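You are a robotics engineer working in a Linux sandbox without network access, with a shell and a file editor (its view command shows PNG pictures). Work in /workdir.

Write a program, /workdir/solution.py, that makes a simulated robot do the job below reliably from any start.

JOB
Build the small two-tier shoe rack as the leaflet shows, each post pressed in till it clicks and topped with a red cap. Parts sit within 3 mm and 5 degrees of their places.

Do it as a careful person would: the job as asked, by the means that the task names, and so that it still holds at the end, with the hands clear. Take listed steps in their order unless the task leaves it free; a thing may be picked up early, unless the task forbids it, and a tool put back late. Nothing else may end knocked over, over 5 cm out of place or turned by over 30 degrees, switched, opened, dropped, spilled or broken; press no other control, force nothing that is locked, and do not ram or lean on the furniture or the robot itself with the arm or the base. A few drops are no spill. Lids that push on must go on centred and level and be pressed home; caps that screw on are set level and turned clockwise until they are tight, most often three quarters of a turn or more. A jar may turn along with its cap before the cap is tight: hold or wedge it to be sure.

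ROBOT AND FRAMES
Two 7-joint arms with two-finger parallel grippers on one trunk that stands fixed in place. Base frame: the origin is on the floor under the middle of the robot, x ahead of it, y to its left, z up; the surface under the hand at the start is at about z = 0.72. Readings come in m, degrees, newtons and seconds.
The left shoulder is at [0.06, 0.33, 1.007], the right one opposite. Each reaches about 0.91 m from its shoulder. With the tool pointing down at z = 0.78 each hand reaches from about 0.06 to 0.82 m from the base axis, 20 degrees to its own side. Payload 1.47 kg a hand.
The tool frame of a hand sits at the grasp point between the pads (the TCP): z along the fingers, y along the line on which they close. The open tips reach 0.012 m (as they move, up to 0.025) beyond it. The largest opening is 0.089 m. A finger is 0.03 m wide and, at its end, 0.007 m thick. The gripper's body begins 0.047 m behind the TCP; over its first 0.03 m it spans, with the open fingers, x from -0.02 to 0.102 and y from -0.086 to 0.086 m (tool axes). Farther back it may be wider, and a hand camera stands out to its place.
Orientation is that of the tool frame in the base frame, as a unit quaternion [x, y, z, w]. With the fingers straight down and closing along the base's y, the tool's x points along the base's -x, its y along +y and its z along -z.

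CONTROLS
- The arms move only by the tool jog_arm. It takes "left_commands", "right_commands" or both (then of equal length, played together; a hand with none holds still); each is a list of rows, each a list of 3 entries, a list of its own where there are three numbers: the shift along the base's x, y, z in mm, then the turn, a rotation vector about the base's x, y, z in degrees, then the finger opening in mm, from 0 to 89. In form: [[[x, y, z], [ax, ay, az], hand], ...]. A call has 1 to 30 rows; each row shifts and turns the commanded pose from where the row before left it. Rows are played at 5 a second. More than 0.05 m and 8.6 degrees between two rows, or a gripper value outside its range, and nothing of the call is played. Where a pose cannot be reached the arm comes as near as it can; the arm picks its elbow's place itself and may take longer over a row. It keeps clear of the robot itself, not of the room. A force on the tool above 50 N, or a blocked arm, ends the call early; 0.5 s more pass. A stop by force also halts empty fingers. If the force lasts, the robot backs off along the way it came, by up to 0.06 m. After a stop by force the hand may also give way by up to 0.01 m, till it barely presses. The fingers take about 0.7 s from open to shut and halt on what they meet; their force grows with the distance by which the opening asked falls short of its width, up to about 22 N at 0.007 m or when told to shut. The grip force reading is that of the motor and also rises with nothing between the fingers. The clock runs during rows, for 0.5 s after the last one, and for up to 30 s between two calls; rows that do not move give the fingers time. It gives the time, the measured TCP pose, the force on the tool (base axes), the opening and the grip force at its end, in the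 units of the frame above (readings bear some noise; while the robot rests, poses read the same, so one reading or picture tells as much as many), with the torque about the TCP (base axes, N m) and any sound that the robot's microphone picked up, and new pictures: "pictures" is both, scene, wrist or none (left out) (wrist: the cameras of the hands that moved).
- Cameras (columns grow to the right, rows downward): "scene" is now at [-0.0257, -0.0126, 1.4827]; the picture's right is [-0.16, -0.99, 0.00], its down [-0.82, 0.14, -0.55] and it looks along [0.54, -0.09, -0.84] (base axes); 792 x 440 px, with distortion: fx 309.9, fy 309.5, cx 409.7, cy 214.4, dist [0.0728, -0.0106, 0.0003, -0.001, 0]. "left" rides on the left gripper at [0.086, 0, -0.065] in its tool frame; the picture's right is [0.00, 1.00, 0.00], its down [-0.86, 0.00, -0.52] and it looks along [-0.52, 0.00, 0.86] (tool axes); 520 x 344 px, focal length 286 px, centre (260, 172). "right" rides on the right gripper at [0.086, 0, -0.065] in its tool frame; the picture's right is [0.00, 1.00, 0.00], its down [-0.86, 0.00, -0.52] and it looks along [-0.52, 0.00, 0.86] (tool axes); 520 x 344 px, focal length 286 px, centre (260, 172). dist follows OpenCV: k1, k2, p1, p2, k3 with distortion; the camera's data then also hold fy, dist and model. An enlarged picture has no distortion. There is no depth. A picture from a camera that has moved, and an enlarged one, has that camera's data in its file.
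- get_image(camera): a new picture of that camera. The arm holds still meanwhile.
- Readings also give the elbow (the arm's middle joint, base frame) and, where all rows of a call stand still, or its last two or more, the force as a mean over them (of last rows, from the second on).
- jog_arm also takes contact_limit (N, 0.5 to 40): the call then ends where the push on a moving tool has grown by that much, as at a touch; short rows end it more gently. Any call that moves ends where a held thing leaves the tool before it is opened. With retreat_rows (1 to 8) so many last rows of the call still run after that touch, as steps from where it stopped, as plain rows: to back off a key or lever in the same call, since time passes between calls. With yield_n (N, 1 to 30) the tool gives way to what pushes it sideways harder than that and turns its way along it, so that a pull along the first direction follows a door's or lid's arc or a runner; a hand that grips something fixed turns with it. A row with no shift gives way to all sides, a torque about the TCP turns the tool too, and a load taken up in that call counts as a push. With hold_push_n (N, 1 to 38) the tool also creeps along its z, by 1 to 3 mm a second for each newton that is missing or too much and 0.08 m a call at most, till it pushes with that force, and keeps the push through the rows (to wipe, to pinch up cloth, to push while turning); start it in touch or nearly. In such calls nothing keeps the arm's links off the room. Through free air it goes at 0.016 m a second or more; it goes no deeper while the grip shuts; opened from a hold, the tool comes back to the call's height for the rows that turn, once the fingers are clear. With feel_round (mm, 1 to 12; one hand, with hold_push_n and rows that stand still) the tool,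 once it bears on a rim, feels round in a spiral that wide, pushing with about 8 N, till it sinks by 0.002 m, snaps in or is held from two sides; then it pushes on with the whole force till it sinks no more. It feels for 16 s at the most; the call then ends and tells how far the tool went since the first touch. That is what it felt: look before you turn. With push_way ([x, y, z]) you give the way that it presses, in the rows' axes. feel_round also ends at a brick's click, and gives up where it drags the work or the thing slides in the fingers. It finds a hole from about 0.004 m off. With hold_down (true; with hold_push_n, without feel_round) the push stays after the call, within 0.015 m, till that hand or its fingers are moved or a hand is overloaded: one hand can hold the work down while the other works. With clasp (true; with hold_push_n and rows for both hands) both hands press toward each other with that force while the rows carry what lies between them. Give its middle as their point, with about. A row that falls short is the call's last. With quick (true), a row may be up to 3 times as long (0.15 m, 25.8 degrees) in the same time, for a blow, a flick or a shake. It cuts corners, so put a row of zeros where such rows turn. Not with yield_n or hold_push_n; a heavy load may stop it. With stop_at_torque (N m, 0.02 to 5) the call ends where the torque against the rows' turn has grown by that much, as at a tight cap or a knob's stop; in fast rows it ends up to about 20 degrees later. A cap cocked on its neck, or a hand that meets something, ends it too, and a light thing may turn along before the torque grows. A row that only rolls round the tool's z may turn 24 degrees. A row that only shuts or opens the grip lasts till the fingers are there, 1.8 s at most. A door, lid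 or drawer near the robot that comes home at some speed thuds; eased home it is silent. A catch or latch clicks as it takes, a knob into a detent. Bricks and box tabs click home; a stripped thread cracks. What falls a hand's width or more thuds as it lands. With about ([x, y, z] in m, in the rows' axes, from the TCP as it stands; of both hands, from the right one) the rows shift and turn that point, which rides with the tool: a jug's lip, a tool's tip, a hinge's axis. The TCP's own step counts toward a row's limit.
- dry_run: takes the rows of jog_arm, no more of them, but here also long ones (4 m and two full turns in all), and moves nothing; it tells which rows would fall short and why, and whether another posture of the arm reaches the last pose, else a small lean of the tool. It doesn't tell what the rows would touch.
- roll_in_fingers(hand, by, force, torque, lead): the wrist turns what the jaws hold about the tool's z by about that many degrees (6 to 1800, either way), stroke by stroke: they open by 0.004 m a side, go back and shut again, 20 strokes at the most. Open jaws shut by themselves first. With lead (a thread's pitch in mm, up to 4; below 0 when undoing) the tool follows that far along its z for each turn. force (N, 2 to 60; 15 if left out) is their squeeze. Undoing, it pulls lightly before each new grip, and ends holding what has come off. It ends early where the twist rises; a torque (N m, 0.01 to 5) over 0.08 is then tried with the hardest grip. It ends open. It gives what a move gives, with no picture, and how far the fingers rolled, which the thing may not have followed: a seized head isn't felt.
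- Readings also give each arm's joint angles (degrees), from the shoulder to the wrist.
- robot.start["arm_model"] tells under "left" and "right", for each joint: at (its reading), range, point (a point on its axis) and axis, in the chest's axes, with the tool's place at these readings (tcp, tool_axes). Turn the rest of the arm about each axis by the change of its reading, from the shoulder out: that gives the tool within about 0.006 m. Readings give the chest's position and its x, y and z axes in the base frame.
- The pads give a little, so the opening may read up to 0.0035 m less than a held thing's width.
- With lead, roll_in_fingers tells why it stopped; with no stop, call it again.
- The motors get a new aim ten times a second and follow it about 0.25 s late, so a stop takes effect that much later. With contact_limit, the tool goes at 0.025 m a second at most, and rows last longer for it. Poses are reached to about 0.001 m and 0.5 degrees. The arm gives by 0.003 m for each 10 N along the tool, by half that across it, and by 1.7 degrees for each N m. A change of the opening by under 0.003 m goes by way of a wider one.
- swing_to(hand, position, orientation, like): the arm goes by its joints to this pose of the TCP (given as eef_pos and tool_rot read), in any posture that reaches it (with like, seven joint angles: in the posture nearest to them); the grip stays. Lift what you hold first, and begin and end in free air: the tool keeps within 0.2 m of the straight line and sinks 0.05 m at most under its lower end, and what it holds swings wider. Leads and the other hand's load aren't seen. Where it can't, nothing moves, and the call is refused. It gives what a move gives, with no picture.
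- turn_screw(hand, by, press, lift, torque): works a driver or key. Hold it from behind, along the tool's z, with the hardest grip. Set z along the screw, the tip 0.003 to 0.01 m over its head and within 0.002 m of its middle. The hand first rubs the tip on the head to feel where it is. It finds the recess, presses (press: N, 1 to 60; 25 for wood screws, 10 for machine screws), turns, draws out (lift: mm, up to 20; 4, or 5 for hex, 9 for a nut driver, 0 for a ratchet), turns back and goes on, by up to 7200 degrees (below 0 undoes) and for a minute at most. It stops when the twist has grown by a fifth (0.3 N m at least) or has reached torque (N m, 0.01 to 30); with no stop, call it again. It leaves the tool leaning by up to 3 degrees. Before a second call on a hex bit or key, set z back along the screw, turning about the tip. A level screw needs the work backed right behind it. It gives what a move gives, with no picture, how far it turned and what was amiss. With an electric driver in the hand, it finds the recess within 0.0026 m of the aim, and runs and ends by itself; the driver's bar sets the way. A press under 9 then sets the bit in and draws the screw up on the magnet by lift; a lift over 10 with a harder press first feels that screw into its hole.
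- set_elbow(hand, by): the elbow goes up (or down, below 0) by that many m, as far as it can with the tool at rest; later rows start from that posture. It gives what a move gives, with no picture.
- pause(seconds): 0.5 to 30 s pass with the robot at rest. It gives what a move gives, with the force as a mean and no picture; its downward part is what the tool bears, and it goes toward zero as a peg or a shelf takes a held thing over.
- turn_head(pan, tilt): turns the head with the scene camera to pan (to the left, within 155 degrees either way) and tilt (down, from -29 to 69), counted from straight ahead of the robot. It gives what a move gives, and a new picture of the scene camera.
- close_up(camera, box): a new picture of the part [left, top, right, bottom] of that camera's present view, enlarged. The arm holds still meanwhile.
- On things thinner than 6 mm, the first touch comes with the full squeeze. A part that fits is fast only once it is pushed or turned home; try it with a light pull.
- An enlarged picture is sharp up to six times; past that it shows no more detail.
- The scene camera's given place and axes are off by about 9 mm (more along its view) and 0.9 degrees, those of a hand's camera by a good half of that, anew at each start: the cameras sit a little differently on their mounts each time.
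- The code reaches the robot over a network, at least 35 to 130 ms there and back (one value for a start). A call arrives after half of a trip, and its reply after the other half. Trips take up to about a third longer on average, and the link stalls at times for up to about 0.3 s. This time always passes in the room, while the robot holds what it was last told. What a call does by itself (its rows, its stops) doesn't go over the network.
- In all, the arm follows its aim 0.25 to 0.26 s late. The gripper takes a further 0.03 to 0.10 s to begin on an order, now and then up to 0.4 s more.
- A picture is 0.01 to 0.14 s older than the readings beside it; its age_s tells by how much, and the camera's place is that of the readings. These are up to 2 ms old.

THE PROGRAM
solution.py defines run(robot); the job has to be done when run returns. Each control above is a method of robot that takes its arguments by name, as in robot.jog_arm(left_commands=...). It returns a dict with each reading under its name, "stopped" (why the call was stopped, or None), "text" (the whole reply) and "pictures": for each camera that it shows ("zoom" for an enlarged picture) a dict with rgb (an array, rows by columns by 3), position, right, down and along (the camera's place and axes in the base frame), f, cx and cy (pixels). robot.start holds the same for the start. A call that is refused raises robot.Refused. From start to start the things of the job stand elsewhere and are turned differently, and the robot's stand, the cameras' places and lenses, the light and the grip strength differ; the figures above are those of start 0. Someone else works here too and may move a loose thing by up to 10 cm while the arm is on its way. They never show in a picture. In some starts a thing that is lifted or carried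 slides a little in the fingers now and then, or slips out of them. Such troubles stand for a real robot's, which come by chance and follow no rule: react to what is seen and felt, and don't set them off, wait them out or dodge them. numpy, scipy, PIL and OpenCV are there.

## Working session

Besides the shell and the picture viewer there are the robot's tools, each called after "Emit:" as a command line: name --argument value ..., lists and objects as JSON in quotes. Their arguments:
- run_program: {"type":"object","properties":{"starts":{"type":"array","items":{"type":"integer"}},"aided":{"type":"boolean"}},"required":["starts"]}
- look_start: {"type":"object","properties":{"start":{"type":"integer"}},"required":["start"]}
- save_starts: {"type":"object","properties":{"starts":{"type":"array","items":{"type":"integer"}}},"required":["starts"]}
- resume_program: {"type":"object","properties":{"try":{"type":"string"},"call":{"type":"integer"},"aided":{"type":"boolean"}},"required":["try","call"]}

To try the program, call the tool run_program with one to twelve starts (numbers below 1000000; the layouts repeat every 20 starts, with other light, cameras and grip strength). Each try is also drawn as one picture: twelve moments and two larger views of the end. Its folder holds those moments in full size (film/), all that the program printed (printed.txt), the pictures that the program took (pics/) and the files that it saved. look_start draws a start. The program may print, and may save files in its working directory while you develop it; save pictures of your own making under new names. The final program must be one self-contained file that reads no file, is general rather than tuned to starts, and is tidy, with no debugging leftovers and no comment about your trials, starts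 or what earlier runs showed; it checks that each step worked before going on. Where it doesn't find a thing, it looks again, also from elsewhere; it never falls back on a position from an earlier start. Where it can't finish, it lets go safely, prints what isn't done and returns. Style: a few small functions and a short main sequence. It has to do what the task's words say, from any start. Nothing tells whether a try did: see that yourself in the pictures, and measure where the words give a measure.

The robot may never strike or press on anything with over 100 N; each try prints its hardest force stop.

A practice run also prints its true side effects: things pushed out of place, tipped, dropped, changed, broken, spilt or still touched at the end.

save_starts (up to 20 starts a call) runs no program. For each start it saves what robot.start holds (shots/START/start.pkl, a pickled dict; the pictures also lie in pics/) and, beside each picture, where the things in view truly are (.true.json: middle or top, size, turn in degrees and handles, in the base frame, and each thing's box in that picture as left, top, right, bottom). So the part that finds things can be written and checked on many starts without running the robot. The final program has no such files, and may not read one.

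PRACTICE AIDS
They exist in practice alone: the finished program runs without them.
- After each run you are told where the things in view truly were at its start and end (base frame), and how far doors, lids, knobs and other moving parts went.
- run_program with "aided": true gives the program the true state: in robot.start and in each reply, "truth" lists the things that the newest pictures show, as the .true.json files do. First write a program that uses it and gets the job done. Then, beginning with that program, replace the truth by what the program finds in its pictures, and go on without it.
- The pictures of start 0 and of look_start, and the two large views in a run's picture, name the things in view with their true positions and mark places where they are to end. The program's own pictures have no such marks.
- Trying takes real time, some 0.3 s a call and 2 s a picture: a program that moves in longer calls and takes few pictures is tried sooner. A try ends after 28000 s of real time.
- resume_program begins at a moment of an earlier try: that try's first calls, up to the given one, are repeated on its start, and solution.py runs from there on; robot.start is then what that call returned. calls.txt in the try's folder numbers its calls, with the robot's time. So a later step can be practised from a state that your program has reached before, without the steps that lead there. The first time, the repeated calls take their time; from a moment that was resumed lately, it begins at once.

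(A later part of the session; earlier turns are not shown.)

```bash
cd /workdir && cat src/3_*.py src/4_*.py
```

```text
# ---------------------------------------------------------------- the arms

SIDES = {"left": 1, "right": -1}
DOWN = pose(turn=180 * Y)
HAND_CAMERA = pose_of_axes((0.086, 0, -0.065), Y, (-0.856, 0, -0.517), (-0.517, 0, 0.856))
UPPER_ARM, FOREARM, WRIST_OFFSET, TOOL_LENGTH = 0.2977, 0.3511, 0.076, 0.247
WIDE_OPEN = 0.089
REST_JOINTS = [-20, -30, -28, 127, -14, 80, 18]


def tool_turn(yaw, tilt=0):
    """Fingers down, turned about the vertical, then tilted towards the camera's side."""
    return pose(turn=yaw * Z) @ DOWN @ pose(turn=tilt * Y)


def finger_boxes(opening):
    """The fingers as boxes in the tool's frame, each as its x, y and z ranges."""
    gap, tip = opening / 2, 0.025 - 0.013 * (opening / WIDE_OPEN) ** 3
    steps = [(0.015, 0.008, tip - 0.02, tip), (0.015, 0.02, -0.03, tip - 0.02),
             (0.02, 0.042, -0.06, tip - 0.04)]
    return [((-half, half), sorted((s * gap, s * (gap + thick))), (top, end))
            for half, thick, top, end in steps for s in (-1, 1)]


def hand_boxes(opening):
    return finger_boxes(opening) + [((-0.025, 0.025), (-0.066, 0.066), (-0.1, -0.045)),
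                                    ((-0.043, 0.043), (-0.058, 0.058), (-0.3, -0.1)),
                                    ((-0.062, -0.03), (-0.02, 0.02), (-0.15, -0.08)),
                                    ((0.03, 0.107), (-0.025, 0.025), (-0.125, -0.044))]


def box_gaps(frames, boxes, balls):
    """For each frame, the least gap between its boxes and the balls."""
    boxes = np.array(boxes, np.float32)
    local = abs(apply(inv(frames), balls[:, :3]).astype(np.float32)[:, :, None] - boxes.mean(2))
    beyond = local - np.ptp(boxes, axis=2) / 2
    gaps = norm(np.maximum(beyond, 0), axis=-1) + np.minimum(beyond.max(-1), 0)
    return (gaps.min(2) - balls[:, 3]).min(1)


class Rig:
    """The robot, its latest readings, and how its cameras truly sit on their mounts."""

    def __init__(self, robot):
        self.robot = robot
        self.readings = dict(robot.start)
        self.pictures = dict(robot.start["pictures"])
        self.mounts = {camera: pose() for camera in ("scene", *SIDES)}
        self.hands = [Hand(self, side) for side in SIDES]
        self.sounds = []
        self.overloads = 0

    def call(self, control, **arguments):
        try:
            reply = getattr(self.robot, control)(**arguments)
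        except self.robot.Refused as reason:
            raise Setback(f"{control} was refused ({reason})") from reason
        self.readings.update(reply)
        self.pictures.update(reply.get("pictures") or {})
        self.sounds.append(str(reply.get("heard", "")))
        self.overloads += "passed its limit" in str(reply.get("stopped"))
        return reply

    def clicked(self):
        return any("snap" in sound or "click" in sound for sound in self.sounds)

    def view(self, camera, points):
        """A new picture, enlarged as far as it can be with these points in it."""
        whole = dict(self.pictures[camera])
        if camera in SIDES:
            frame = self.hand(camera).pose @ HAND_CAMERA
            whole.update(zip(("right", "down", "along", "position"), frame[:3].T))
        wide = View(whole, self.mounts[camera])
        pixels = np.clip(wide.project(np.asarray(points)), 0, wide.size)
        half = np.clip(np.max((np.ptp(pixels, axis=0) + 16) / wide.size), 1 / 6, 1) * wide.size / 2
        middle = np.clip((pixels.min(0) + pixels.max(0)) / 2, half, wide.size - half)
        corners = np.round([*(middle - half), *(middle + half)], 1).tolist()
        view = View(self.call("close_up", camera=camera, box=corners)["pictures"]["zoom"],
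                    self.mounts[camera])
        view.camera = camera
        hands = [self.hand(camera)] if camera in SIDES else self.hands
        view.covered = view.mask_of([b for hand in hands for b in hand.bodies(camera in SIDES)], 3)
        return view

    def hand(self, side):
        return next(hand for hand in self.hands if hand.side == side)


class Hand:
    """One arm: its geometry and its plain moves."""

    def __init__(self, rig, side):
        self.rig, self.side, self.sign = rig, side, SIDES[side]
        chest = pose_of_axes(rig.readings["chest position"], *rig.readings["chest axes"])
        self.shoulder = apply(chest, [rig.readings["arm_model"][side]["point"][0]])[0]
        self.rest = shifted(tool_turn(180 + 60 * self.sign), (0.25, 0.62 * self.sign, 1.05))
        self.asked = WIDE_OPEN

    def reading(self, name):
        return np.array(self.rig.readings[f"{self.side}_{name}"])

    @property
    def pose(self):
        turn = Rotation.from_quat(self.reading("tool_rot")).as_rotvec(degrees=True)
        return pose(self.reading("eef_pos"), turn)

    def bodies(self, fingers_only):
        opening = float(self.reading("opening"))
        boxes = finger_boxes(opening) if fingers_only else hand_boxes(opening)
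        bodies = [apply(self.pose, box(*ranges)) for ranges in boxes]
        if not fingers_only:
            ball = lathe((-0.05, 0.02), (-0.02, 0.05), (0.02, 0.05), (0.05, 0.02))
            wrist, elbow = self.posture(self.pose)[0], self.reading("elbow")
            outside = unit(np.cross(wrist - elbow, np.cross(elbow - self.shoulder, wrist - elbow)))
            bodies += [np.vstack([ball + wrist, ball + joint])
                       for joint in (apply(self.pose, [-TOOL_LENGTH * Z]), elbow + 0.085 * outside)]
        return bodies

    def posture(self, tools):
        """For tool poses: the wrist's place, the reach to spare, and the last joint's twist."""
        along = tools[..., :3, 2]
        flange = tools[..., :3, 3] - TOOL_LENGTH * along
        level = unit((flange - self.shoulder) * (1, 1, 0))
        outward = unit(level - dot(level, along)[..., None] * along)
        wrist = flange - WRIST_OFFSET * outward
        spare = UPPER_ARM + FOREARM - norm(wrist - self.shoulder, axis=-1)
        twist = np.arctan2(dot(outward, tools[..., :3, 1]), dot(outward, tools[..., :3, 0]))
        return wrist, spare, np.degrees(twist)

    def route(self, targets, step=0.04):
        """The poses from here through the targets, turning the way that the wrist allows."""
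        poses, twist = [self.pose], self.sign * self.reading("joint angles")[6]
        for end in targets:
            start, turn = poses[-1], turn_between(poses[-1], end)

            def leg(count, spin):
                shares = np.linspace(0, 1, count + 1)[:, None]
                turns = (Rotation.from_rotvec(shares * spin * Z, degrees=True)
                         * Rotation.from_rotvec(shares * turn, degrees=True))
                frames = np.tile(start, (count + 1, 1, 1))
                frames[:, :3, :3] = turns.as_matrix() @ start[:3, :3]
                return shifted(frames, shares * (end[:3, 3] - start[:3, 3]))

            twists = np.unwrap(self.posture(leg(24, 0))[2], period=360)
            twist += twists[-1] - twists[0]
            spin = -360 * np.sign(twist) if abs(twist) > 184 else 0
            twist += spin
            fine = leg(24, spin)
            angle = sum(norm(turn_between(a, b)) for a, b in zip(fine, fine[1:]))
            poses += list(leg(int(max(distance(start, end) / step, angle / 7.5)) + 1, spin)[1:])
        return np.array(poses)

    def play(self, rows, **limits):
        """Plays rows of (shift, turn). Tells whether they all ran."""
        rows = [[(1000 * np.array(shift)).tolist(), np.array(turn, float).tolist(), 1000 * self.asked]
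                for shift, turn in rows]
        return not any(self.rig.call("jog_arm", **{f"{self.side}_commands": rows[k:k + 30]},
                                     **limits)["stopped"] for k in range(0, len(rows), 30))

    def move(self, *targets, step=0.04):
        """Goes through the targets. Tells whether it arrived."""
        poses = self.route(targets, step)
        rows = [(b[:3, 3] - a[:3, 3], turn_between(a, b)) for a, b in zip(poses, poses[1:])]
        return (self.play(rows) and distance(self.pose, poses[-1]) < 0.012
                and norm(turn_between(self.pose, poses[-1])) < 4)

    def settle(self, target):
        """Goes to a pose near by and takes out what error is left."""
        overloads, aim = self.rig.overloads, target
        for _ in range(4):
            self.move(aim, step=0.02)
            if self.rig.overloads > overloads:
                raise Setback("the hand met something")
            if distance(self.pose, target) < 0.0006 and norm(turn_between(self.pose, target)) < 0.2:
                return
            aim = towards(self.pose, target, 0.7)
        if distance(self.pose, target) > 0.004:
            raise Setback("the hand did not get where it should")

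    def lower(self, drop, force, step):
        """Goes straight down until it feels this force. Tells whether it got all the way."""
        count = int(drop / step) + 1
        return self.play([(-drop / count * Z, 0 * Z)] * count, contact_limit=force)

    def press(self, force, slide=0 * Z, **feeling):
        """Presses down with this force for a moment. Tells whether the hand sank meanwhile."""
        height = self.pose[2, 3]
        self.play([(slide / 6, 0 * Z)] * 6, hold_push_n=force, push_way=[0, 0, -1], **feeling)
        return self.pose[2, 3] < height - 0.005

    def fingers(self, opening):
        self.asked = opening
        self.play([(0 * Z, 0 * Z)] * 2)

    def holds(self, kind):
        return kind.width - 0.0035 < self.reading("opening") < 2 * kind.radius + 0.0035

    def unfold(self):
        """Swings to the resting pose, with the elbow up and the wrist untwisted."""
        if abs(self.reading("joint angles") - REST_JOINTS).max() > 15:
            with suppress(Setback):  # the arm can work on in the posture that it has
                self.rig.call("swing_to", hand=self.side, position=self.rest[:3, 3].tolist(),
                              orientation=Rotation.from_matrix(self.rest[:3, :3]).as_quat().tolist(),
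                              like=REST_JOINTS)


# ---------------------------------------------------------------- what is where

BOARD_HEIGHT = 0.731
LYING = [pose(turn=yaw * Z) for yaw in range(0, 180, 2)]


class Bench:
    """The rack as far as it is built, the loose parts and the leaflet."""

    def __init__(self, rig):
        self.rig = rig
        self.rack = None       # the lower tier's pose
        self.origin = None     # its pose when first seen
        self.leaflet = None
        self.built = []        # (kind, index of its seat)
        self.doubtful = set()  # the same, where a part was brought but not seen to sit
        self.loose = []
        self.taken = []        # parts as they lay when they were picked up
        self.refuted = []      # finds that a close look did not bear out

    @property
    def board(self):
        return self.rack[2, 3]

    def open_seats(self, kind):
        return [k for k in range(len(kind.seats)) if (kind, k) not in self.built]

    def next_seat(self):
        """The first open seat in the leaflet's order, as (kind, index), or None."""
        return next(((kind, k) for kind in STEPS for k in self.open_seats(kind)), None)

    def uppermost(self):
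        """The filled seats whose parts are not yet held in place by later ones."""
        kinds = [kind for kind, _ in self.built]
        return [(kind, k) for kind, k in self.built if {POST: RAIL, RAIL: ROD}.get(kind) not in kinds]

    def built_parts(self):
        return [Part(kind, self.rack @ kind.seats[k]) for kind, k in self.built]

    def rack_shape(self):
        shape = Shape(list(TIER.pieces), list(TIER.blanks))
        for kind, k in self.built:
            bodies = shape.pieces if kind in (POST, RAIL) else shape.blanks
            bodies += Part(kind, kind.seats[k]).bodies()
        return shape

    def leaflet_bodies(self):
        return [] if self.leaflet is None else [apply(self.leaflet, LEAFLET.pieces[0])]

    def note_clutter(self, view, but=None, rack=True, steel=True):
        """Marks where other known things show in the view, with or without the bright steel rods."""
        things = [(part.shape, part.pose) for part in self.loose if part is not but]
        things += [(self.rack_shape(), self.rack)] * rack
        bodies = [apply(frame, body) for shape, frame in things
                  for body in shape.pieces + shape.blanks * steel]
        view.cluttered = view.printed | view.mask_of(bodies, 1)
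        return view

    def holders(self):
        """The stands that parts have been seen in, each as a frame and balls."""
        return [(shifted(self.origin, (part.pose - self.origin)[:3, 3] * (1, 1, 0)), balls)
                for part in self.loose + self.taken for balls in part.kind.holder
                if abs(part.pose[2, 3] - self.board - part.kind.heights[0]) < 0.004]

    def balls(self, but=None, holders=True):
        """Everything that a hand must keep clear of."""
        tier = [chain((-0.108, y, 0.012), (0.108, y, 0.012), 0.013) for y in (-0.14, 0.14)]
        tier += [chain((x, -0.13, 0.013), (x, 0.13, 0.013), 0.006, 0.02) for x in NOTCHES]
        tier += [[(x, y, 0.03, 0.013)] for x, y in CORNERS]
        groups = [(self.rack, np.vstack(tier))] + (self.holders() if holders else [])
        if self.leaflet is not None:
            groups += [(self.leaflet, chain((0.005, -0.205, z), (0.005, 0.205, z), 0.016, 0.03))
                       for z in np.linspace(0.01, 0.29, 10)]
        balls = [np.column_stack([apply(frame, b[:, :3]), b[:, 3]]) for frame, b in groups]
        return np.vstack(balls + [part.balls() for part in self.built_parts() + self.loose
                                  if part is not but])

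    def area(self, sideways=(-0.62, 0.56)):
        """The corners of the space in which parts may lie, or of a stretch of it."""
        return apply(self.origin, np.vstack([box((-0.27, 0.34), sideways, (0,)),
                                             box((0.2,), np.clip(sideways, -0.42, 0.2), (0.17,))]))

    def find_rack(self, view, middles):
        """Finds the lower tier by its two dark bars, in a view that may be off along its axis."""
        height, eye = middles[0, 2] - 0.012, view.pose[:3, 3]
        bars = [bar if bar[0, 0] > 0 else bar @ HALF_TURN
                for bar in stick_guesses(RAIL, view, middles, LYING, 10)]
        bars_and_ends = (lambda e: e.points[:, 1] > 0, lambda e: e.points[:, 1] < 0,
                         lambda e: abs(e.points[:, 0]) > 0.1)
        shape, best = self.rack_shape(), 0.6
        for bar, side, nearer in product(bars, (-1, 1), (0, 0.025, -0.025, 0.05, -0.05)):
            guess = shifted(bar @ pose((0, 0.14 * side, -0.012)), nearer * (eye - bar[:3, 3]))
            frame = fit(shape, guess, [view], (0.01, 0.01, 0.01, 1, 1, 3))
            share = min(support(shape, frame, [view], among) for among in bars_and_ends)
            if share > best:
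                yaw = np.degrees(np.arctan2(frame[1, 0], frame[0, 0]))
                middle = view.point_at(view.project(frame[:3, 3]), height)
                self.rack, best = pose(middle, yaw * Z), share
            if best > 0.85:
                break
        return best > 0.6

    def follow_rack(self, views):
        """Updates the rack's pose from the scene camera's view and a hand's. Either may mislead."""
        shape = self.rack_shape()
        starts = [self.rack @ pose((x, y, 0)) for x, y in product((0, 0.012, -0.012), repeat=2)]
        fits = [best_fit(shape, starts, some, FLAT_SLACK) for some in (views[:1], views, views[-1:])]
        good = [frame for (frame, share), least in zip(fits, (0.65, 0.55, 0.8)) if share > least]
        if good:
            self.rack = towards(good[0], good[:2][-1], 0.5)
        else:
            views[0].cluttered = views[0].mask([])
            if not self.find_rack(views[0], grid(self.rack[:2, 3], 0.2, 0.32, self.board + 0.012)):
                raise Setback("the rack is not to be seen")
            self.rack = fit(shape, self.rack, views, FLAT_SLACK)
        return support(shape, self.rack, views)

    def calibrate(self, views, mount_slack, rack_slack, reaches, matched=None):
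        """Fits the rack's pose and the mounts of the cameras named in mount_slack together."""
        cameras = list(mount_slack)

        def mount(values, camera):
            change = values[6 + 6 * cameras.index(camera):] if camera in cameras else np.zeros(6)
            return self.rig.mounts[camera] @ nudge(change)

        def model(values):
            rack = self.rack @ nudge(values)
            return [inv(view.given @ mount(values, view.camera)) @ rack for view in views]

        slack = np.concatenate([rack_slack] + [np.repeat(mount_slack[c], 3) for c in cameras])
        values = align(self.rack_shape(), views, model, slack, reaches, matched)
        self.rack = self.rack @ nudge(values)
        self.rig.mounts = {camera: mount(values, camera) for camera in self.rig.mounts}
        for view in views:
            view.pose = view.given @ self.rig.mounts[view.camera]
        return min(np.median([support(self.rack_shape(), self.rack, [view]) for view in views
                              if view.camera == camera]) for camera in cameras)

    def rack_edges(self, view):
        """The rack's edges in a view whose camera may be well off its given place."""
        shifts = sorted(product(0.016 * np.arange(-3, 4), repeat=2), key=norm)
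        frame, _ = best_fit(self.rack_shape(), [self.rack @ pose((x, y, 0)) for x, y in shifts],
                            [view], (0.01, 0.01, 0.01, 1, 1, 2), 0.7)
        return match_edges(self.rack_shape(), view, inv(view.pose) @ frame, 0.002)

    def find_leaflet(self, view):
        """Finds the leaflet that leans behind the rack."""
        starts = [self.rack @ pose((x, y, -0.011), yaw * Z) @ pose(turn=27 * Y)
                  for yaw, x, y in product((0, 9, -9), (0.19, 0.15, 0.23),
                                           (0, -0.04, 0.04, -0.08, 0.08, -0.12, 0.12))]
        frame, share = best_fit(LEAFLET, starts, [view], (0.03, 0.03, 0.001, 0.1, 2, 6), 0.9,
                                reaches=(0.03, 0.015, 0.008, 0.004, 0.002))
        self.leaflet = frame if share > 0.3 else starts[0]

    def survey(self, view, wanted):
        """Checks the loose parts that the view should show, and searches it for the missing ones.

        Parts of the wanted kind are also sought where they may have fallen.
        """
        view.printed = view.mask_of(self.leaflet_bodies(), 1)
        for part in list(self.loose) if view.camera == "scene" else []:
            if self.note_clutter(view, but=part).shows(part.spine()):
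                part.pose = fit(part.shape, part.pose, [view], FLAT_SLACK)
                if belief(part, view) < 0.6:
                    self.loose.remove(part)
        for kind, stances in ((POST, [UPRIGHT]), (RAIL, LYING), (ROD, LYING), (CAP, [UPRIGHT])):
            self.find_parts(kind, view, [(stances, kind.heights[0])], fallen=False)
        rests = [(LYING, height) for height in wanted.heights[1:]]
        if wanted is not CAP:
            leans = [pose(turn=np.degrees(rise / wanted.half) * Y) for rise in (0.015, -0.015)]
            rests.append(([stance @ lean for stance in LYING for lean in leans], 0.02))
        self.find_parts(wanted, view, rests, fallen=wanted is not CAP)

    def missing(self, kind):
        return len(self.open_seats(kind)) - len(self.loose_parts(kind))

    def loose_parts(self, kind):
        return [part for part in self.loose if part.kind is kind]

    def guesses(self, kind, view, stances, height):
        low, high = self.area().min(0)[:2], self.area().max(0)[:2]
        if kind is CAP:
            view.covered |= view.mask_of([body for part in self.built_parts() if part.kind is CAP
                                          for body in part.bodies()], 4)
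            return [shifted(UPRIGHT, spot) for spot in red_guesses(view, self.board + height)
                    if (low < spot[:2]).all() and (spot[:2] < high).all()]
        middles = grid((low + high) / 2, *(high - low) / 2, self.board + height)
        middles = middles[sample(view.covered | view.printed, view.project(middles), 1) == 0]
        return stick_guesses(kind, view, middles, stances, 16)

    def find_parts(self, kind, view, rests, fallen):
        """Adds the missing parts of a kind that fit the view well in one of these rests.

        A rest is stances and a height. One view cannot tell how high a fallen part lies.
        """
        count = None
        while self.missing(kind) > 0 and count != len(self.loose):
            count = len(self.loose)
            self.note_clutter(view)
            parts = [refit(Part(kind, guess), [view], self.board)[0]
                     for rest in rests for guess in self.guesses(kind, view, *rest)]
            for part in sorted(parts, key=lambda part: -belief(part, view)):
                doubts = sum(other.kind is kind and distance(other.pose, part.pose) < 0.015
                             for other in self.refuted)
                if (self.missing(kind) > 0 and doubts < 2 and (fallen or not self.collides(part))
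                        and belief(part, self.note_clutter(view)) > 0.5):
                    self.loose.append(part)

    def seated(self, kind, seat, views):
        """How well the views bear out that a seat is filled."""
        built, self.built = self.built, [entry for entry in self.built if entry != (kind, seat)]
        views = [self.note_clutter(view, rack=kind is not CAP) for view in views]
        self.built = built
        frame = fit(kind.shape, self.rack @ kind.seats[seat], views, (0.0003,) * 3 + (0.2,) * 3,
                    reaches=(0.002, 0.0012))
        if kind is RAIL and notch_evidence(frame, views) < 0:
            return 0
        return support(kind.shape, frame, views)

    def on_rack(self, part):
        """Whether some of a loose part lies on or in the rack, where it is in the way."""
        return (abs(apply(inv(self.rack), part.spine())[:, :2]) < (0.11, 0.15)).all(1).any()

    def collides(self, part):
        """Whether the part would lie within another one."""
        mine, others = part.balls(), self.balls(but=part, holders=False)
        gaps = norm(mine[:, None, :3] - others[:, :3], axis=-1) - mine[:, None, 3] - others[:, 3]
        return gaps.min() < -0.008
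```

```bash
cd /workdir && cat src/5_*.py
```

```text
# ---------------------------------------------------------------- choosing grasps and ways

TRAVEL_HEIGHT = 0.215  # of the lowest point of a hand, over the board
ROBOT_FRONT = 0.13     # how far the trunk and the arms' bases stand out
SPINS = [pose(turn=angle * X) for angle in range(0, 360, 15)]


def grasps(part, board, rough):
    """Tool poses from which the part can be gripped, each with a cost for being off its middle.

    Rough ones do only for moving it to a better place.
    """
    kind, axis = part.kind, part.pose[:3, 0]
    yaws, tilts, rolls, shifts = range(0, 360, 15), (0, 12, 24, -12, -24), (0,), (0,)
    if abs(axis[2]) < 0.7:
        yaws = np.degrees(np.arctan2(axis[1], axis[0])) + np.array([0, 180])
        rolls += (10, -10, 20, -20) * (kind is ROD)
        shifts += (0.02, -0.02) * (kind is RAIL)
        if rough and kind is not CAP:
            shifts += tuple(np.linspace(-1, 1, 11) * (kind.half - 0.008) - kind.pinch)
    if axis[2] < 0.7 and kind in (POST, CAP) or rough:
        tilts += (36, 44, 52, 60)
    fingers = np.vstack([box(*ranges) for ranges in finger_boxes(kind.opening)[:2]])
    tools, costs = [], []
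    for yaw, tilt, roll, shift in product(yaws, tilts, rolls, shifts):
        pinch = apply(part.pose, [(kind.pinch + shift) * X])[0]
        tool = shifted(tool_turn(yaw, tilt) @ pose(turn=roll * X), pinch) @ pose(-0.013 * Z)
        tips = apply(tool, fingers * (1, 0, 1))[:, 2].min()
        lift = max(pinch[2] - kind.depth - tips, board + 0.002 - apply(tool, fingers)[:, 2].min())
        tools.append(shifted(tool, lift * (Z - tool[:3, 1] * tool[2, 1])))
        costs.append(20 * abs(shift + kind.pinch * rough))
    return np.array(tools), np.array(costs)


def centred(grip):
    """A part's pose in the tool's frame once the pads have centred it and squared it up."""
    along, across = unit(grip[:3, 0] * (1, 0, 1)), np.copysign(1, grip[1, 1]) * Y
    return pose_of_axes(grip[:3, 3] * (1, 0, 1), along, across, np.cross(along, across))


def equivalents(kind, frames):
    """The poses in which a part of this kind fills these places equally well."""
    turns = SPINS if kind.round else [pose()]
    if kind is ROD:
        turns = turns + [HALF_TURN @ turn for turn in turns]
    return np.array([frame @ turn for frame in frames for turn in turns])


@dataclass
class Plan:
    cost: float
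    hand: Hand
    part: Part
    grasp: np.ndarray


class Planner:
    """Weighs tool poses by reach, tilt, twist and the room around the hand."""

    def __init__(self, bench):
        self.bench = bench
        self.balked = []  # tool poses at which the fingers met something unknown
        self.variety = 0  # grows with each setback, so that the next try goes another way
        self.chance = np.random.default_rng(0)

    def whim(self, count):
        return self.variety * self.chance.random(count)

    def high_enough(self, tools):
        """How far tool poses must rise to pass over the rack."""
        corners = np.vstack([box(*ranges) for ranges in hand_boxes(0.04)])
        return self.bench.board + TRAVEL_HEIGHT - apply(tools, corners)[..., 2].min(-1)

    def ways_out(self, tools, kind, slanted):
        """For each pose, the one just clear of the part's seat, and the one at travel height."""
        clear = shifted(tools, (kind.engage + 0.008) * Z)
        away = tools[..., :3, 2] / np.minimum(tools[..., 2:3, 2], -0.3) if slanted else Z
        return clear, shifted(clear, np.maximum(self.high_enough(clear), 0)[..., None] * away)

    def room(self, hand, tools, opening, balls):
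        """The least gap around the hand and the forearm in each pose."""
        boxes = hand_boxes(opening)
        nearest = apply(tools, np.vstack([box(*ranges) for ranges in boxes[4:]])).min(-2)
        over_board, ahead = nearest[:, 2] - self.bench.board - 0.008, nearest[:, 0] - ROBOT_FRONT
        wrist = hand.posture(tools)[0]
        forearm = np.stack([wrist + share * (hand.shoulder + 0.15 * Z - wrist)
                            for share in (0, 0.12, 0.24)], axis=1)
        tall = balls[balls[:, 2] > self.bench.board + 0.02]
        beside = (norm(forearm[:, :, None] - tall[:, :3], axis=-1) - tall[:, 3]).min((1, 2)) - 0.06
        return np.minimum.reduce([box_gaps(tools, boxes, balls), over_board, ahead, beside])

    def costs(self, hand, stages, opening, balls):
        """The cost of each option, given as poses at its stages; infinite where it can't be done."""
        _, spare, twist = hand.posture(stages)
        tilt = np.degrees(np.arccos(np.clip(-stages[0, :, 2, 2], -1, 1)))
        spare, folded, cost = spare.min(0), spare.max(0), np.full(stages.shape[1], np.inf)
        fine = (spare > 0.006) & (folded < 0.505) & (tilt < 62)
        if fine.any():
            room = np.min([self.room(hand, tools[fine], opening, balls) for tools in stages], axis=0)
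            cost[fine] = np.where(room > -0.005, 2 * np.maximum(1 - room / 0.012, 0) ** 2, np.inf)
        strain = np.maximum(1 - spare / 0.035, 0) ** 2 + np.maximum((folded - 0.46) / 0.045, 0) ** 2
        other_arm = norm(stages[0, :, :2, 3] - hand.shoulder[:2] * (1, -1), axis=-1)
        strain += np.maximum((0.3 - other_arm) / 0.06, 0) ** 2
        return cost + tilt / 40 + strain - 0.4 * spare + 0.2 + 0.7 * (twist[0] / 180) ** 6

    def approaches(self, hand, tools, kind, balls):
        """For each tool pose its cost and the poses on the better way out."""
        options = []
        for slanted in (False, True):
            clear, high = self.ways_out(tools, kind, slanted)
            stages = np.array([tools, clear, (2 * clear + high) / 3, (clear + 2 * high) / 3, high])
            options.append((self.costs(hand, stages, kind.opening, balls) + 0.05 * slanted, high))
            if options[0][0].min() < 0.6 and len(tools) > 1:
                break
        costs, highs = (np.array(values) for values in zip(*options))
        return costs.min(0), clear, highs[costs.argmin(0), np.arange(len(tools))]

    def landing(self, hand, part, grip, goals, near=None):
        """The best tool pose that puts the part at one of the goals: cost, pose, clear, high."""
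        tools = goals @ inv(grip)
        tools = tools[tools[:, 2, 2] < -0.45]
        if not len(tools):
            return np.inf, None, None, None
        costs, clear, high = self.approaches(hand, tools, part.kind, self.bench.balls(but=part))
        if near is not None:
            costs = costs + [norm(turn_between(near, tool)) / 60 for tool in tools]
        best = costs.argmin()
        return costs[best], tools[best], clear[best], high[best]

    def plan(self, parts, goals, hands, rough=False):
        """The best way to bring one of the parts to one of the goals, or None."""
        options = []
        for hand, part in product(hands, parts):
            tools, extra = grasps(part, self.bench.board, rough)
            extra = extra + 1.5 * distance(part.pose, goals[0]) + self.whim(len(tools))
            for balked in self.balked:
                near = norm(tools[:, :3, 3] - balked[:3, 3], axis=1) < 0.06
                extra += 2 * near * (tools[:, :3, 1] @ balked[:3, 1]) ** 4
            costs = extra + self.approaches(hand, tools, part.kind, self.bench.balls(but=part))[0]
            options += [Plan(cost, hand, part, tool) for cost, tool in zip(costs, tools)
                        if np.isfinite(cost)]
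        best, weighed = None, {}
        for option in sorted(options, key=lambda option: option.cost):
            if best and option.cost > best.cost:
                break
            grip = inv(option.grasp) @ option.part.pose
            key = (option.hand, *np.round(grip[:3, 0], 1), *np.round(grip[:3, 3], 2))
            if key not in weighed:
                weighed[key] = self.landing(option.hand, option.part, grip, goals)[0]
            option.cost += weighed[key]
            if option.cost < (best.cost if best else np.inf):
                best = option
        return best

    def touch(self, part, shift, hands):
        """The best way to set the shut fingertips on a part's top and slide them, or None."""
        shut, balls = Part(replace(part.kind, opening=0), part.pose), self.bench.balls(but=part)
        top = np.vstack(part.bodies())[:, 2].max()
        for along, tilt in product((0, 0.25, -0.25), (0, 15, 30, 45)):
            spot = (*apply(part.pose, [along * part.kind.half * X])[0, :2], top)
            tools = np.array([shifted(tool_turn(yaw, tilt), spot) for yaw in range(0, 360, 15)])
            tools = tools @ pose((0.014 * (tilt > 0), 0, -0.025))  # their lowest edge goes there
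            costs = np.array([np.maximum(*(self.approaches(hand, shifted(tools, way), shut.kind, balls)[0]
                                           for way in (0 * Z, shift))) for hand in hands])
            if costs.min() < 3:
                hand, best = np.unravel_index(costs.argmin(), costs.shape)
                return Plan(costs.min(), hands[hand], shut, tools[best])
        return None

    def way_clear(self, part):
        """The shift that gives a crowded part lying on the board the most room, or None."""
        if part.stands or part.pose[2, 3] > self.bench.board + part.kind.radius + 0.003:
            return None
        shifts, balls = 0.03 * np.roll(ring(), -1, axis=1), self.bench.balls(but=part)
        gaps = np.array([box_gaps(np.array([shifted(part.pose, share * shift) for shift in shifts]),
                                  part.kind.bulk, balls) for share in (0, 0.3, 0.6, 1)])
        gain = (np.minimum(gaps[-1], 0.03) - gaps[0]) * (gaps.min(0) > gaps[0] - 0.002)
        return shifts[gain.argmax()] if gain.max() > 0.005 else None

    def viewpoints(self, hand, point, part=None, standoff=0.3, unlike=()):
        """Tool poses at travel height whose camera looks at the point, with their costs."""
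        cameras = np.array([tool_turn(yaw, tilt) @ HAND_CAMERA
                            for yaw in range(0, 360, 30) for tilt in (-12, 0, 15, 30)])
        sight = cameras[:, :3, 2]
        tools = shifted(cameras, point - cameras[:, :3, 3] - standoff * sight) @ inv(HAND_CAMERA)
        tools = shifted(tools, np.maximum(self.high_enough(tools), 0)[:, None] * sight / sight[:, 2:])
        balls = self.bench.balls(part)
        costs = self.costs(hand, tools[None], WIDE_OPEN, balls + (0, 0, 0, 0.01))
        slant = np.degrees(np.arccos(-sight[:, 2]))
        for view in unlike:
            costs += 4 * (sight @ unit(point - view.pose[:3, 3]) > 0.92)
        for weight, length in ((1, standoff + 0.01), (0.5, 0.5)) if part is not None else ():
            line = [((-0.008, 0.008), (-0.008, 0.008), (0, length))]
            costs += weight * (box_gaps(tools @ HAND_CAMERA, line, balls) < 0.004)
        if part is not None and part.kind is POST and part.stands:
            costs += np.maximum(30 - slant, 0) / 8
        elif part is not None and part.kind is CAP or standoff > 0.3:
            costs += slant / 25
        return tools, costs + self.whim(len(tools))

    def way(self, hand, end, load=None):
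        """Targets that bring the hand, and its load, safely to the end."""
        start, balls = hand.pose, self.bench.balls(but=load and load.part)
        vias = [(*apply(self.bench.rack, [(x, y, 0)])[0, :2], max(start[2, 3], end[2, 3]) + up)
                for up in (0, 0.07, 0.14) for x in (0, -0.2, 0.06) for y in (0, -0.24, 0.24)]
        ways = sorted(([shifted(tool, via - tool[:3, 3]) for tool in (start, end)] + [end]
                       for via in vias),
                      key=lambda way: distance(start, way[0]) + distance(way[0], end))
        best = -np.inf, None
        for way in [[end]] + ways:
            poses = hand.route(way, 0.02)
            gaps = self.room(hand, poses, float(hand.reading("opening")), balls)
            if load:
                gaps = np.minimum(gaps, box_gaps(poses @ load.grip, load.part.kind.bulk, balls))
            margins = np.minimum(gaps, hand.posture(poses)[1] + 0.012)
            best = max(best, (margins.min(), way), key=lambda option: option[0])
            if best[0] > min(0.018, margins[0] - 0.003, margins[-1] - 0.003):
                break
        return best[1]
```

```bash
cd /workdir && cat src/6_*.py
```

```text
# ---------------------------------------------------------------- the job

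ATTEMPTS = 12  # setbacks allowed for one seat
OVERLOADS = 4  # stops by force allowed in all
HEAD_POSES = ((0, 55), (25, 50), (-25, 50), (0, 40), (0, 66))


@dataclass
class Load:
    """A part in the fingers."""
    hand: Hand
    part: Part
    grip: np.ndarray   # its pose in the tool's frame
    place: np.ndarray  # where it lay
    grasp: np.ndarray  # the tool's pose as it was gripped


class Builder:
    def __init__(self, robot):
        self.rig = Rig(robot)
        self.bench = Bench(self.rig)
        self.planner = Planner(self.bench)
        self.load = None

    def hand_near(self, frame):
        return self.rig.hand("left" if frame[1, 3] > 0 else "right")

    def travel(self, hand, end):
        """Brings one hand to a pose at travel height, with the other one out of the way."""
        for other in self.rig.hands:
            if other is not hand:
                self.park(other)
        arrived = hand.move(*self.planner.way(hand, end, self.load))
        self.check_load()
        if not arrived:
            raise Setback("the arm was stopped on its way")

    def rise(self, hand):
        lift = self.planner.high_enough(hand.pose)
        if lift > 0.005:
            hand.move(shifted(hand.pose, lift * Z), step=0.02)

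    def park(self, hand):
        for _ in range(2):
            if distance(hand.pose, hand.rest) > 0.03:
                self.rise(hand)
                hand.move(*self.planner.way(hand, hand.rest))
                if distance(hand.pose, hand.rest) < 0.2:  # a swing by the joints needs room
                    hand.unfold()

    def check_load(self):
        if self.load and (self.load.hand.asked or self.load.hand.reading("opening") < 0.003):
            hand, kind, self.load = self.load.hand, self.load.part.kind, None
            hand.fingers(kind.opening)
            raise Setback(f"a {kind.name} is not in the fingers")

    def rack_view(self, camera, extra=()):
        corners = apply(self.bench.rack, box((-0.13, 0.13), (-0.165, 0.165), (0, 0.2)))
        return self.bench.note_clutter(self.rig.view(camera, [*corners, *extra]), rack=False)

    def locate_rack(self, first):
        """Turns the head, from this one of its poses on, until it finds the lower tier; faces that."""
        bench, rig = self.bench, self.rig
        for pan, tilt in np.roll(HEAD_POSES, -first, axis=0).tolist():
            rig.call("turn_head", pan=pan, tilt=tilt)
            whole = View(rig.pictures["scene"], pose())
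            middle = whole.point_at(whole.centre, BOARD_HEIGHT)
            view = rig.view("scene", box((-0.3, 0.3), (-0.45, 0.45), (0,)) + middle)
            if bench.find_rack(view, grid(middle, 0.33, 0.45, BOARD_HEIGHT + 0.012)):
                bench.origin = bench.rack
                bearing = np.degrees(np.arctan2(bench.rack[1, 3], bench.rack[0, 3]))
                rig.call("turn_head", pan=20 * int(bearing / 20), tilt=55)
                return bench.find_leaflet(rig.view("scene", bench.area()))
        raise Setback("the lower tier was not found")

    def prepare(self, setbacks):
        """Clears the view, finds the rack and calibrates the three cameras on it."""
        bench, rig = self.bench, self.rig
        for hand in rig.hands:
            here = hand.pose
            hand.move(shifted(here, (min(0.4 - here[0, 3], 0), 0, max(1.07 - here[2, 3], 0))))
            hand.unfold()
        rig.mounts = {camera: pose() for camera in rig.mounts}
        self.locate_rack(first=setbacks)
        views = [self.rack_view("scene")]
        for hand in rig.hands:
            views += self.views_round_rack(hand)
        self.park(rig.hands[-1])
        slack = {"left": (0.005, 0.5), "right": (0.005, 0.5), "scene": (0.01, 1)}
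        if bench.calibrate(views, slack, (0.015, 0.015, 0.0003, 0.02, 0.02, 2),
                           (0.03, 0.006, 0.004, 0.002, 0.0012, 0.0012),
                           [bench.rack_edges(view) for view in views]) < 0.65:
            raise Setback("the cameras do not agree on the rack")
        bench.origin = bench.rack
        bench.find_leaflet(rig.view("scene", bench.area()))

    def views_round_rack(self, hand):
        """Pictures of the rack from all round, by turns slanted and from above."""
        tools, costs = self.planner.viewpoints(hand, self.bench.rack[:3, 3] + 0.02 * Z)
        twists, tilts = hand.posture(tools)[2], np.degrees(np.arcsin(tools[:, 2, 0]))
        views = []
        for twist, tilt in ((-130, -12), (-65, 30), (0, -12), (65, 30), (130, -12)):
            unlike = abs(twists - twist) / 40 + abs(tilts - tilt) / 12
            self.travel(hand, tools[np.argmin(costs + unlike)])
            views.append(self.rack_view(hand.side))
        return views

    def look_around(self, kind, thorough):
        """Surveys the bench with the scene camera and, while such parts are missing, the hands'."""
        bench = self.bench
        for hand in self.rig.hands:
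            self.park(hand)
        for sideways in ((-0.62, 0.02), (-0.08, 0.56)):
            bench.survey(self.rig.view("scene", bench.area(sideways)), kind)
        for y, x in product((-0.42, -0.22, 0, 0.22, 0.42), (-0.12, 0.08)):
            if not bench.loose_parts(kind) or thorough and bench.missing(kind):
                spot = bench.origin @ pose((x, y, 0))
                hand = self.face(self.hand_near(spot), spot[:3, 3], standoff=0.4)
                if hand:
                    bench.survey(self.rig.view(hand.side, apply(spot, box(*[(-1, 1)] * 3))), kind)

    def face(self, preferred, point, near=None, **options):
        """Points a hand's camera at a spot. Gives the hand that did, or None if neither can."""
        near, choices = preferred.pose if near is None else near, []
        for hand in self.rig.hands:
            tools, costs = self.planner.viewpoints(hand, point, **options)
            turns = [norm(turn_between(near, tool)) / 120 for tool in tools]
            costs += turns if hand is preferred else 2
            choices.append((costs.min(), hand, tools[costs.argmin()]))
        cost, hand, tool = min(choices, key=lambda choice: choice[0])
        if np.isfinite(cost):
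            hand.asked = WIDE_OPEN
            with suppress(Setback):  # a picture from short of that pose may do as well
                self.travel(hand, tool)
            return hand
        return None

    def part_view(self, camera, part, margin=0.015):
        corners = np.vstack([part.balls()[:, :3] + shift for shift in box(*[(-1, 1)] * 3)
                             * (part.kind.radius + margin)])
        return self.bench.note_clutter(self.rig.view(camera, corners), but=part)

    def examine(self, part, hand, grasp):
        """Takes a close look at the part from two sides before it is gripped."""
        views = []
        for _ in range(2):
            hand = self.face(hand, part.pose[:3, 3], grasp, part=part, unlike=views)
            if not hand:
                raise Setback(f"no way to look at a {part.kind.name}")
            views.append(self.part_view(hand.side, part, 0.025))
        seen = pin_down(part, views, self.rig.pictures["scene"]["position"], self.bench.board)
        if seen and (part.kind is not RAIL or notch_evidence(seen.pose, views) > 0.3):
            part.pose = seen.pose
            return
        self.bench.loose.remove(part)
        self.bench.refuted.append(part)
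        raise Setback("a rail shows no notches" if seen else f"a {part.kind.name} is not where it was")

    def still_there(self, hand, part):
        """A last look before the fingers go down. A rod's tips show only to the scene camera."""
        camera, slack = ("scene", 0.003) if part.kind is ROD else (hand.side, 0.001)
        views = [self.part_view(camera, part)]
        frame = fit(part.shape, part.pose, views, (slack,) * 3 + (0.5,) * 3)
        hidden = part.kind is ROD and not any(views[0].shows(end[None]) for end in part.spine()[::2])
        return hidden or support(part.shape, frame, views) > 0.5

    def hover(self, plan):
        """Brings the fingers to just above a planned grasp. Gives the two poses on the way out."""
        hand, part = plan.hand, plan.part
        _, (clear,), (high,) = self.planner.approaches(hand, plan.grasp[None], part.kind,
                                                       self.bench.balls(but=part))
        hand.asked = part.kind.opening
        self.travel(hand, high)
        above = shifted(plan.grasp, 0.03 * Z)
        hand.move(clear if clear[2, 3] > above[2, 3] else above, step=0.025)
        hand.settle(above)
        return clear, high

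    def press_on(self, part, force, shift=0 * Z):
        """Presses and slides the shut fingertips on a part's top. Tells whether it was at that height."""
        plan = self.planner.touch(part, shift, self.rig.hands)
        if not plan:
            return False
        hand, high = plan.hand, self.hover(plan)[1]
        touched = not hand.lower(0.035, force=3, step=0.002)
        while touched and hand.press(force, slide=shift):
            shift = 0 * Z
        level = hand.pose[2, 3] < plan.grasp[2, 3] + 0.0025
        hand.move(shifted(hand.pose, (high[2, 3] - hand.pose[2, 3]) * Z), step=0.025)
        return touched and level

    def draw_aside(self, part):
        """Slides a part that lies too close to something into the open, if there is a way."""
        shift = self.planner.way_clear(part)
        if shift is not None:
            self.press_on(part, 4, shift)

    def pick(self, plan):
        hand, part, grasp = plan.hand, plan.part, plan.grasp
        kind = part.kind
        clear, high = self.hover(plan)
        if not self.still_there(hand, part):
            hand.move(high, step=0.025)
            raise Setback(f"a {kind.name} has moved")
        if not hand.lower(0.03, force=4, step=0.003):
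            hand.move(shifted(hand.pose, 0.001 * Z))
        self.bench.loose.remove(part)
        if hand.pose[2, 3] - grasp[2, 3] > kind.slack:
            self.planner.balked.append(grasp)
            hand.move(clear, high, step=0.025)
            self.draw_aside(part)
            raise Setback(f"the fingers did not get down beside a {kind.name}")
        hand.fingers(0)
        self.bench.taken.append(Part(kind, part.pose))
        self.load = Load(hand, part, centred(inv(hand.pose) @ part.pose), part.pose, hand.pose)
        if not hand.holds(kind):
            hand.fingers(kind.opening)
        hand.move(clear, step=0.008)
        hand.move(high, step=0.025)
        self.check_load()

    def measure_load(self):
        """Sees how the part sits in the fingers, and whether the rack has moved."""
        hand, part, grip = self.load.hand, self.load.part, self.load.grip
        kind, tool = part.kind, hand.pose
        part.pose = tool @ grip
        views = [self.rack_view("scene", part.balls()[:, :3] + 0.03 * Z), self.rack_view(hand.side)]
        for view in views:
            view.cluttered |= view.mask_of(part.bodies(), 4)
        self.bench.follow_rack(views)
        views = views[:1] + ([] if kind is ROD else [self.part_view(hand.side, part)])
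        for view in views:
            self.bench.note_clutter(view, steel=kind is ROD)
        part.pose, share = held_pose(kind, tool, grip, views)
        self.check_load()
        if share < 0.35 or not hand.holds(kind):
            raise Setback(f"the {kind.name} in the fingers was not made out")
        was_lying = not Part(kind, self.load.place).stands
        if (kind is RAIL and notch_evidence(part.pose, views) < -0.2 or kind is POST and was_lying
                and held_pose(kind, tool, grip @ HALF_TURN, views)[1] > share + 0.08):
            raise Setback(f"the {kind.name} is the wrong way round")
        self.load.grip = inv(tool) @ part.pose

    def landing(self, frame, near=None):
        """The tool poses that bring the held part to this pose: at it, just clear, and high above."""
        load = self.load
        goals = equivalents(load.part.kind, [frame])
        cost, *poses = self.planner.landing(load.hand, load.part, load.grip, goals, near)
        if not np.isfinite(cost):
            raise Setback(f"the {load.part.kind.name} cannot be brought to its place as it is held")
        return poses

    def set_in(self, seat):
        """Puts the held part into a seat of the rack and presses it home."""
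        hand, kind, bench = self.load.hand, self.load.part.kind, self.bench
        in_sight = tool_turn(180) if kind is CAP else None  # the gripper then hides it least
        for attempt in range(2 if kind is CAP else 4):  # a cap that catches tilts in the fingers
            tool, clear, high = self.landing(bench.rack @ kind.seats[seat], in_sight)
            aside = (bench.rack[:3, 3] - tool[:3, 3]) * (0, 0.35, 0) * (kind is POST)
            self.travel(hand, shifted(high, aside))
            self.measure_load()
            tool, clear, high = self.landing(bench.rack @ kind.seats[seat], hand.pose)
            self.travel(hand, high)
            self.rig.sounds.clear()
            hand.settle(shifted(tool, (kind.engage + 0.004) * Z))
            self.check_load()
            if self.slides_in(tool, feel=attempt > 0) and self.pressed_home(tool):
                return self.release(clear, high)
            hand.move(clear, high, step=0.008)
            self.check_load()
        raise Setback(f"a {kind.name} would not go in")

    def slides_in(self, tool, feel):
        """Lowers the held part gently to near this tool pose, easing it in where it catches."""
        hand, kind = self.load.hand, self.load.part.kind

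        def caught():
            short = hand.pose[2, 3] - tool[2, 3] > (0.004 if kind is ROD else 0.006)
            return short and not self.rig.clicked()

        if hand.lower(0.012, force=kind.push - 2, step=0.001):
            hand.lower(kind.engage - 0.007, force=kind.push - 1, step=0.002)
        for ease in (False, True, True):
            if ease and caught():
                hand.press(kind.push, slide=self.way_to_give())
            sinking = True
            while caught() and sinking:
                sinking = hand.press(kind.push)
        if caught() and feel and kind is not ROD:
            hand.press(kind.push, feel_round=3)
        return not caught()

    def way_to_give(self):
        """How a caught part should shift: as a chamfer pushes it; a rod also away from its high end."""
        hand = self.load.hand
        shift = np.clip(0.0004 * hand.reading("contact_force") * (1, 1, 0), -0.002, 0.002)
        if self.load.part.kind is ROD:
            axis = (hand.pose @ self.load.grip)[:3, 0]
            lever = axis @ np.cross(Z, hand.reading("ft_torque"))
            shift -= 0.003 * np.clip(lever / 0.12, -1, 1) * axis
        return shift

    def pressed_home(self, tool):
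        hand, kind = self.load.hand, self.load.part.kind
        for force in (kind.push, 2 * kind.push):
            hand.press(force)
            if self.rig.clicked() or kind is not POST and hand.pose[2, 3] - tool[2, 3] < 0.0025:
                return True
        return False

    def release(self, clear, high):
        """Takes the weight off the part, opens the fingers and rises."""
        hand, kind, self.load = self.load.hand, self.load.part.kind, None
        hand.play([(0.00025 * max(hand.reading("contact_force")[2] - 1, 0) * Z, 0 * Z)])
        hand.fingers(kind.opening)
        hand.move(shifted(hand.pose, (clear[2, 3] - hand.pose[2, 3]) * Z), high, step=0.02)

    def set_down(self, place):
        """Lays the held part down in this pose."""
        hand, part, grip = self.load.hand, self.load.part, self.load.grip
        tool, clear, high = self.landing(place, self.load.grasp)
        self.travel(hand, high)
        hand.settle(clear)
        hand.lower(clear[2, 3] - tool[2, 3] + 0.004, force=3, step=0.002)
        self.bench.loose.append(Part(part.kind, hand.pose @ grip))
        self.release(clear, high)

    def put_back(self):
        """Returns a held part to where it lay: as it was last seen to be held, or else as gripped."""
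        if self.load:
            self.rise(self.load.hand)
            with suppress(Setback):
                self.set_down(self.load.place)
        if self.load:
            self.load.grip = inv(self.load.grasp) @ self.load.place
            self.set_down(self.load.place)

    def free_places(self, part):
        """Poses in which the part could rest on the board, roomy ones near the rack first."""
        kind, origin = part.kind, self.bench.origin
        spots = box(np.arange(-0.18, 0.1, 0.0175), np.arange(-0.35, 0.36, 0.035), (kind.radius,))
        frames = np.array([pose(spot, yaw * Z) for spot in spots for yaw in (0, 90)])
        ends = apply(frames, [-kind.half * X, kind.half * X])[..., 0]
        frames = origin @ frames[(ends.min(1) > -0.2) & (ends.max(1) < 0.125)]
        gaps = box_gaps(frames, kind.bulk, self.bench.balls(but=part))
        remote = norm(frames[:, :2, 3] - apply(origin, [-0.16 * X])[0, :2], axis=1)
        places = []
        for k in np.argsort(0.05 * remote - np.minimum(gaps, 0.03)):
            apart = all(distance(frames[k], place) > 0.1 for place in places)
            if gaps[k] > 0.012 and len(places) < 5 and apart:
                places.append(frames[k])
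        stances = [pose(), HALF_TURN] + [UPRIGHT] * (kind is CAP)
        return [place @ stance for place in places for stance in stances]

    def choose(self, part, goals):
        """A plan that brings the part to one of the goals, or else to a place on the way there."""
        hands, kind = self.rig.hands, part.kind
        best = self.planner.plan([part], goals, hands), None
        cost = best[0].cost if best[0] else np.inf
        self.bench.loose.remove(part)
        for place in self.free_places(part) if cost > 4 else []:
            onward = self.planner.plan([Part(kind, place)], goals, hands)
            first = onward and self.planner.plan([part], equivalents(kind, [place]), hands, True)
            if first and first.cost + onward.cost + 1 < cost:
                best, cost = (first, place), first.cost + onward.cost + 1
        if best[0] is None:
            self.draw_aside(part)
            raise Setback(f"a {kind.name} lies where the fingers cannot take it")
        self.bench.loose.append(part)
        return best

    def confirm(self, hand, kind, seat):
        """Looks, from up to three sides, whether a seat is filled; measures the rack anew with it."""
        bench, entry = self.bench, (kind, seat)
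        bench.built += [entry] * (entry not in bench.built)
        bench.doubtful.discard(entry)
        point = (bench.rack @ kind.seats[seat])[:3, 3] - 0.04 * Z * (kind is POST)
        for turn in (0, 120, 120):
            hand = self.face(hand, point, pose(turn=turn * Z) @ hand.pose) or hand
            views = [self.rack_view("scene"), self.rack_view(hand.side)]
            if bench.follow_rack(views) > 0.8:
                bench.calibrate(views, {"scene": (0.001, 0.1)}, FLAT_SLACK, (0.002, 0.0012))
            if bench.seated(kind, seat, views) > 0.5:
                return True
        bench.built.remove(entry)
        bench.doubtful.add(entry)
        return False

    def add_part(self, kind, seat):
        """Takes one part a stage further: into its seat or, where need be, to a better place."""
        parts = self.bench.loose_parts(kind)
        if not parts:
            self.bench.refuted.clear()
            raise Setback(f"no {kind.name} was found")
        parts = [part for part in parts if self.bench.on_rack(part)] or parts
        goals = equivalents(kind, [self.bench.rack @ kind.seats[seat]])
        plan = self.planner.plan(parts, goals, self.rig.hands)
        part = plan.part if plan else parts[0]
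        self.examine(part, plan.hand if plan else self.hand_near(part.pose), plan and plan.grasp)
        plan, stop = self.choose(part, goals)
        self.pick(plan)
        if stop is not None:
            return self.set_down(stop)
        self.bench.doubtful.add((kind, seat))
        self.set_in(seat)
        if not self.confirm(plan.hand, kind, seat):
            raise Setback(f"a {kind.name} does not sit in its place")

    def review(self):
        """Checks the record of what is built: from afar, then closely, and in doubt by touch."""
        bench = self.bench
        for hand in self.rig.hands:
            self.park(hand)
        views = [self.rack_view("scene")]
        bench.follow_rack(views)
        for kind, seat in bench.uppermost():
            if bench.seated(kind, seat, views) < 0.45:
                self.confirm(self.hand_near(kind.seats[seat]), kind, seat)
        while bench.doubtful:
            kind, seat = bench.doubtful.pop()
            if self.press_on(Part(kind, bench.rack @ kind.seats[seat]), kind.push):
                bench.built.append((kind, seat))

    def persist(self, step):
        """Runs step(number of setbacks so far) until it gets through, or has failed too often."""
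        for setbacks in range(ATTEMPTS + 1):
            self.planner.variety = min(0.3 * setbacks, 1.5)
            try:
                self.put_back()
                return step(setbacks)
            except Setback as setback:
                if setbacks == ATTEMPTS or self.rig.overloads > OVERLOADS:
                    raise
                print(f"Trying again: {setback}.")

    def fill(self, kind, seat, setbacks):
        """Works at one seat for as long as it is the next, looking round first where that is due."""
        if setbacks or seat == 0 or not self.bench.loose_parts(kind):
            self.review()
            if self.bench.next_seat() == (kind, seat):
                self.look_around(kind, thorough=kind is POST or setbacks > 0)
        for _ in range(3):
            if self.bench.next_seat() != (kind, seat):
                return
            self.add_part(kind, seat)

    def build(self):
        self.persist(self.prepare)
        for _ in range(2 * sum(len(kind.seats) for kind in STEPS)):
            if not self.bench.next_seat():
                self.persist(lambda _: self.review())
            if not self.bench.next_seat():
                return
            self.persist(partial(self.fill, *self.bench.next_seat()))

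    def finish(self):
        """Leaves the hands empty and clear, and says how far the job got."""
        with suppress(Setback):
            self.put_back()
        if self.load:
            hand, above = self.load.hand, shifted(self.load.grasp, 0.2 * Z)
            hand.move(above)
            hand.lower(0.2, force=3, step=0.004)
            self.release(above, above)
        for hand in self.rig.hands if self.bench.origin is not None else ():
            self.park(hand)
        left = [f"{len(self.bench.open_seats(kind))} {kind.name}(s)" for kind in STEPS
                if self.bench.open_seats(kind)]
        print("Not fitted: " + ", ".join(left) if left else "The shoe rack is built.")


def run(robot):
    builder = Builder(robot)
    try:
        builder.build()
    except Setback as reason:
        print(f"Stopped: {reason}.")
    builder.finish()
```

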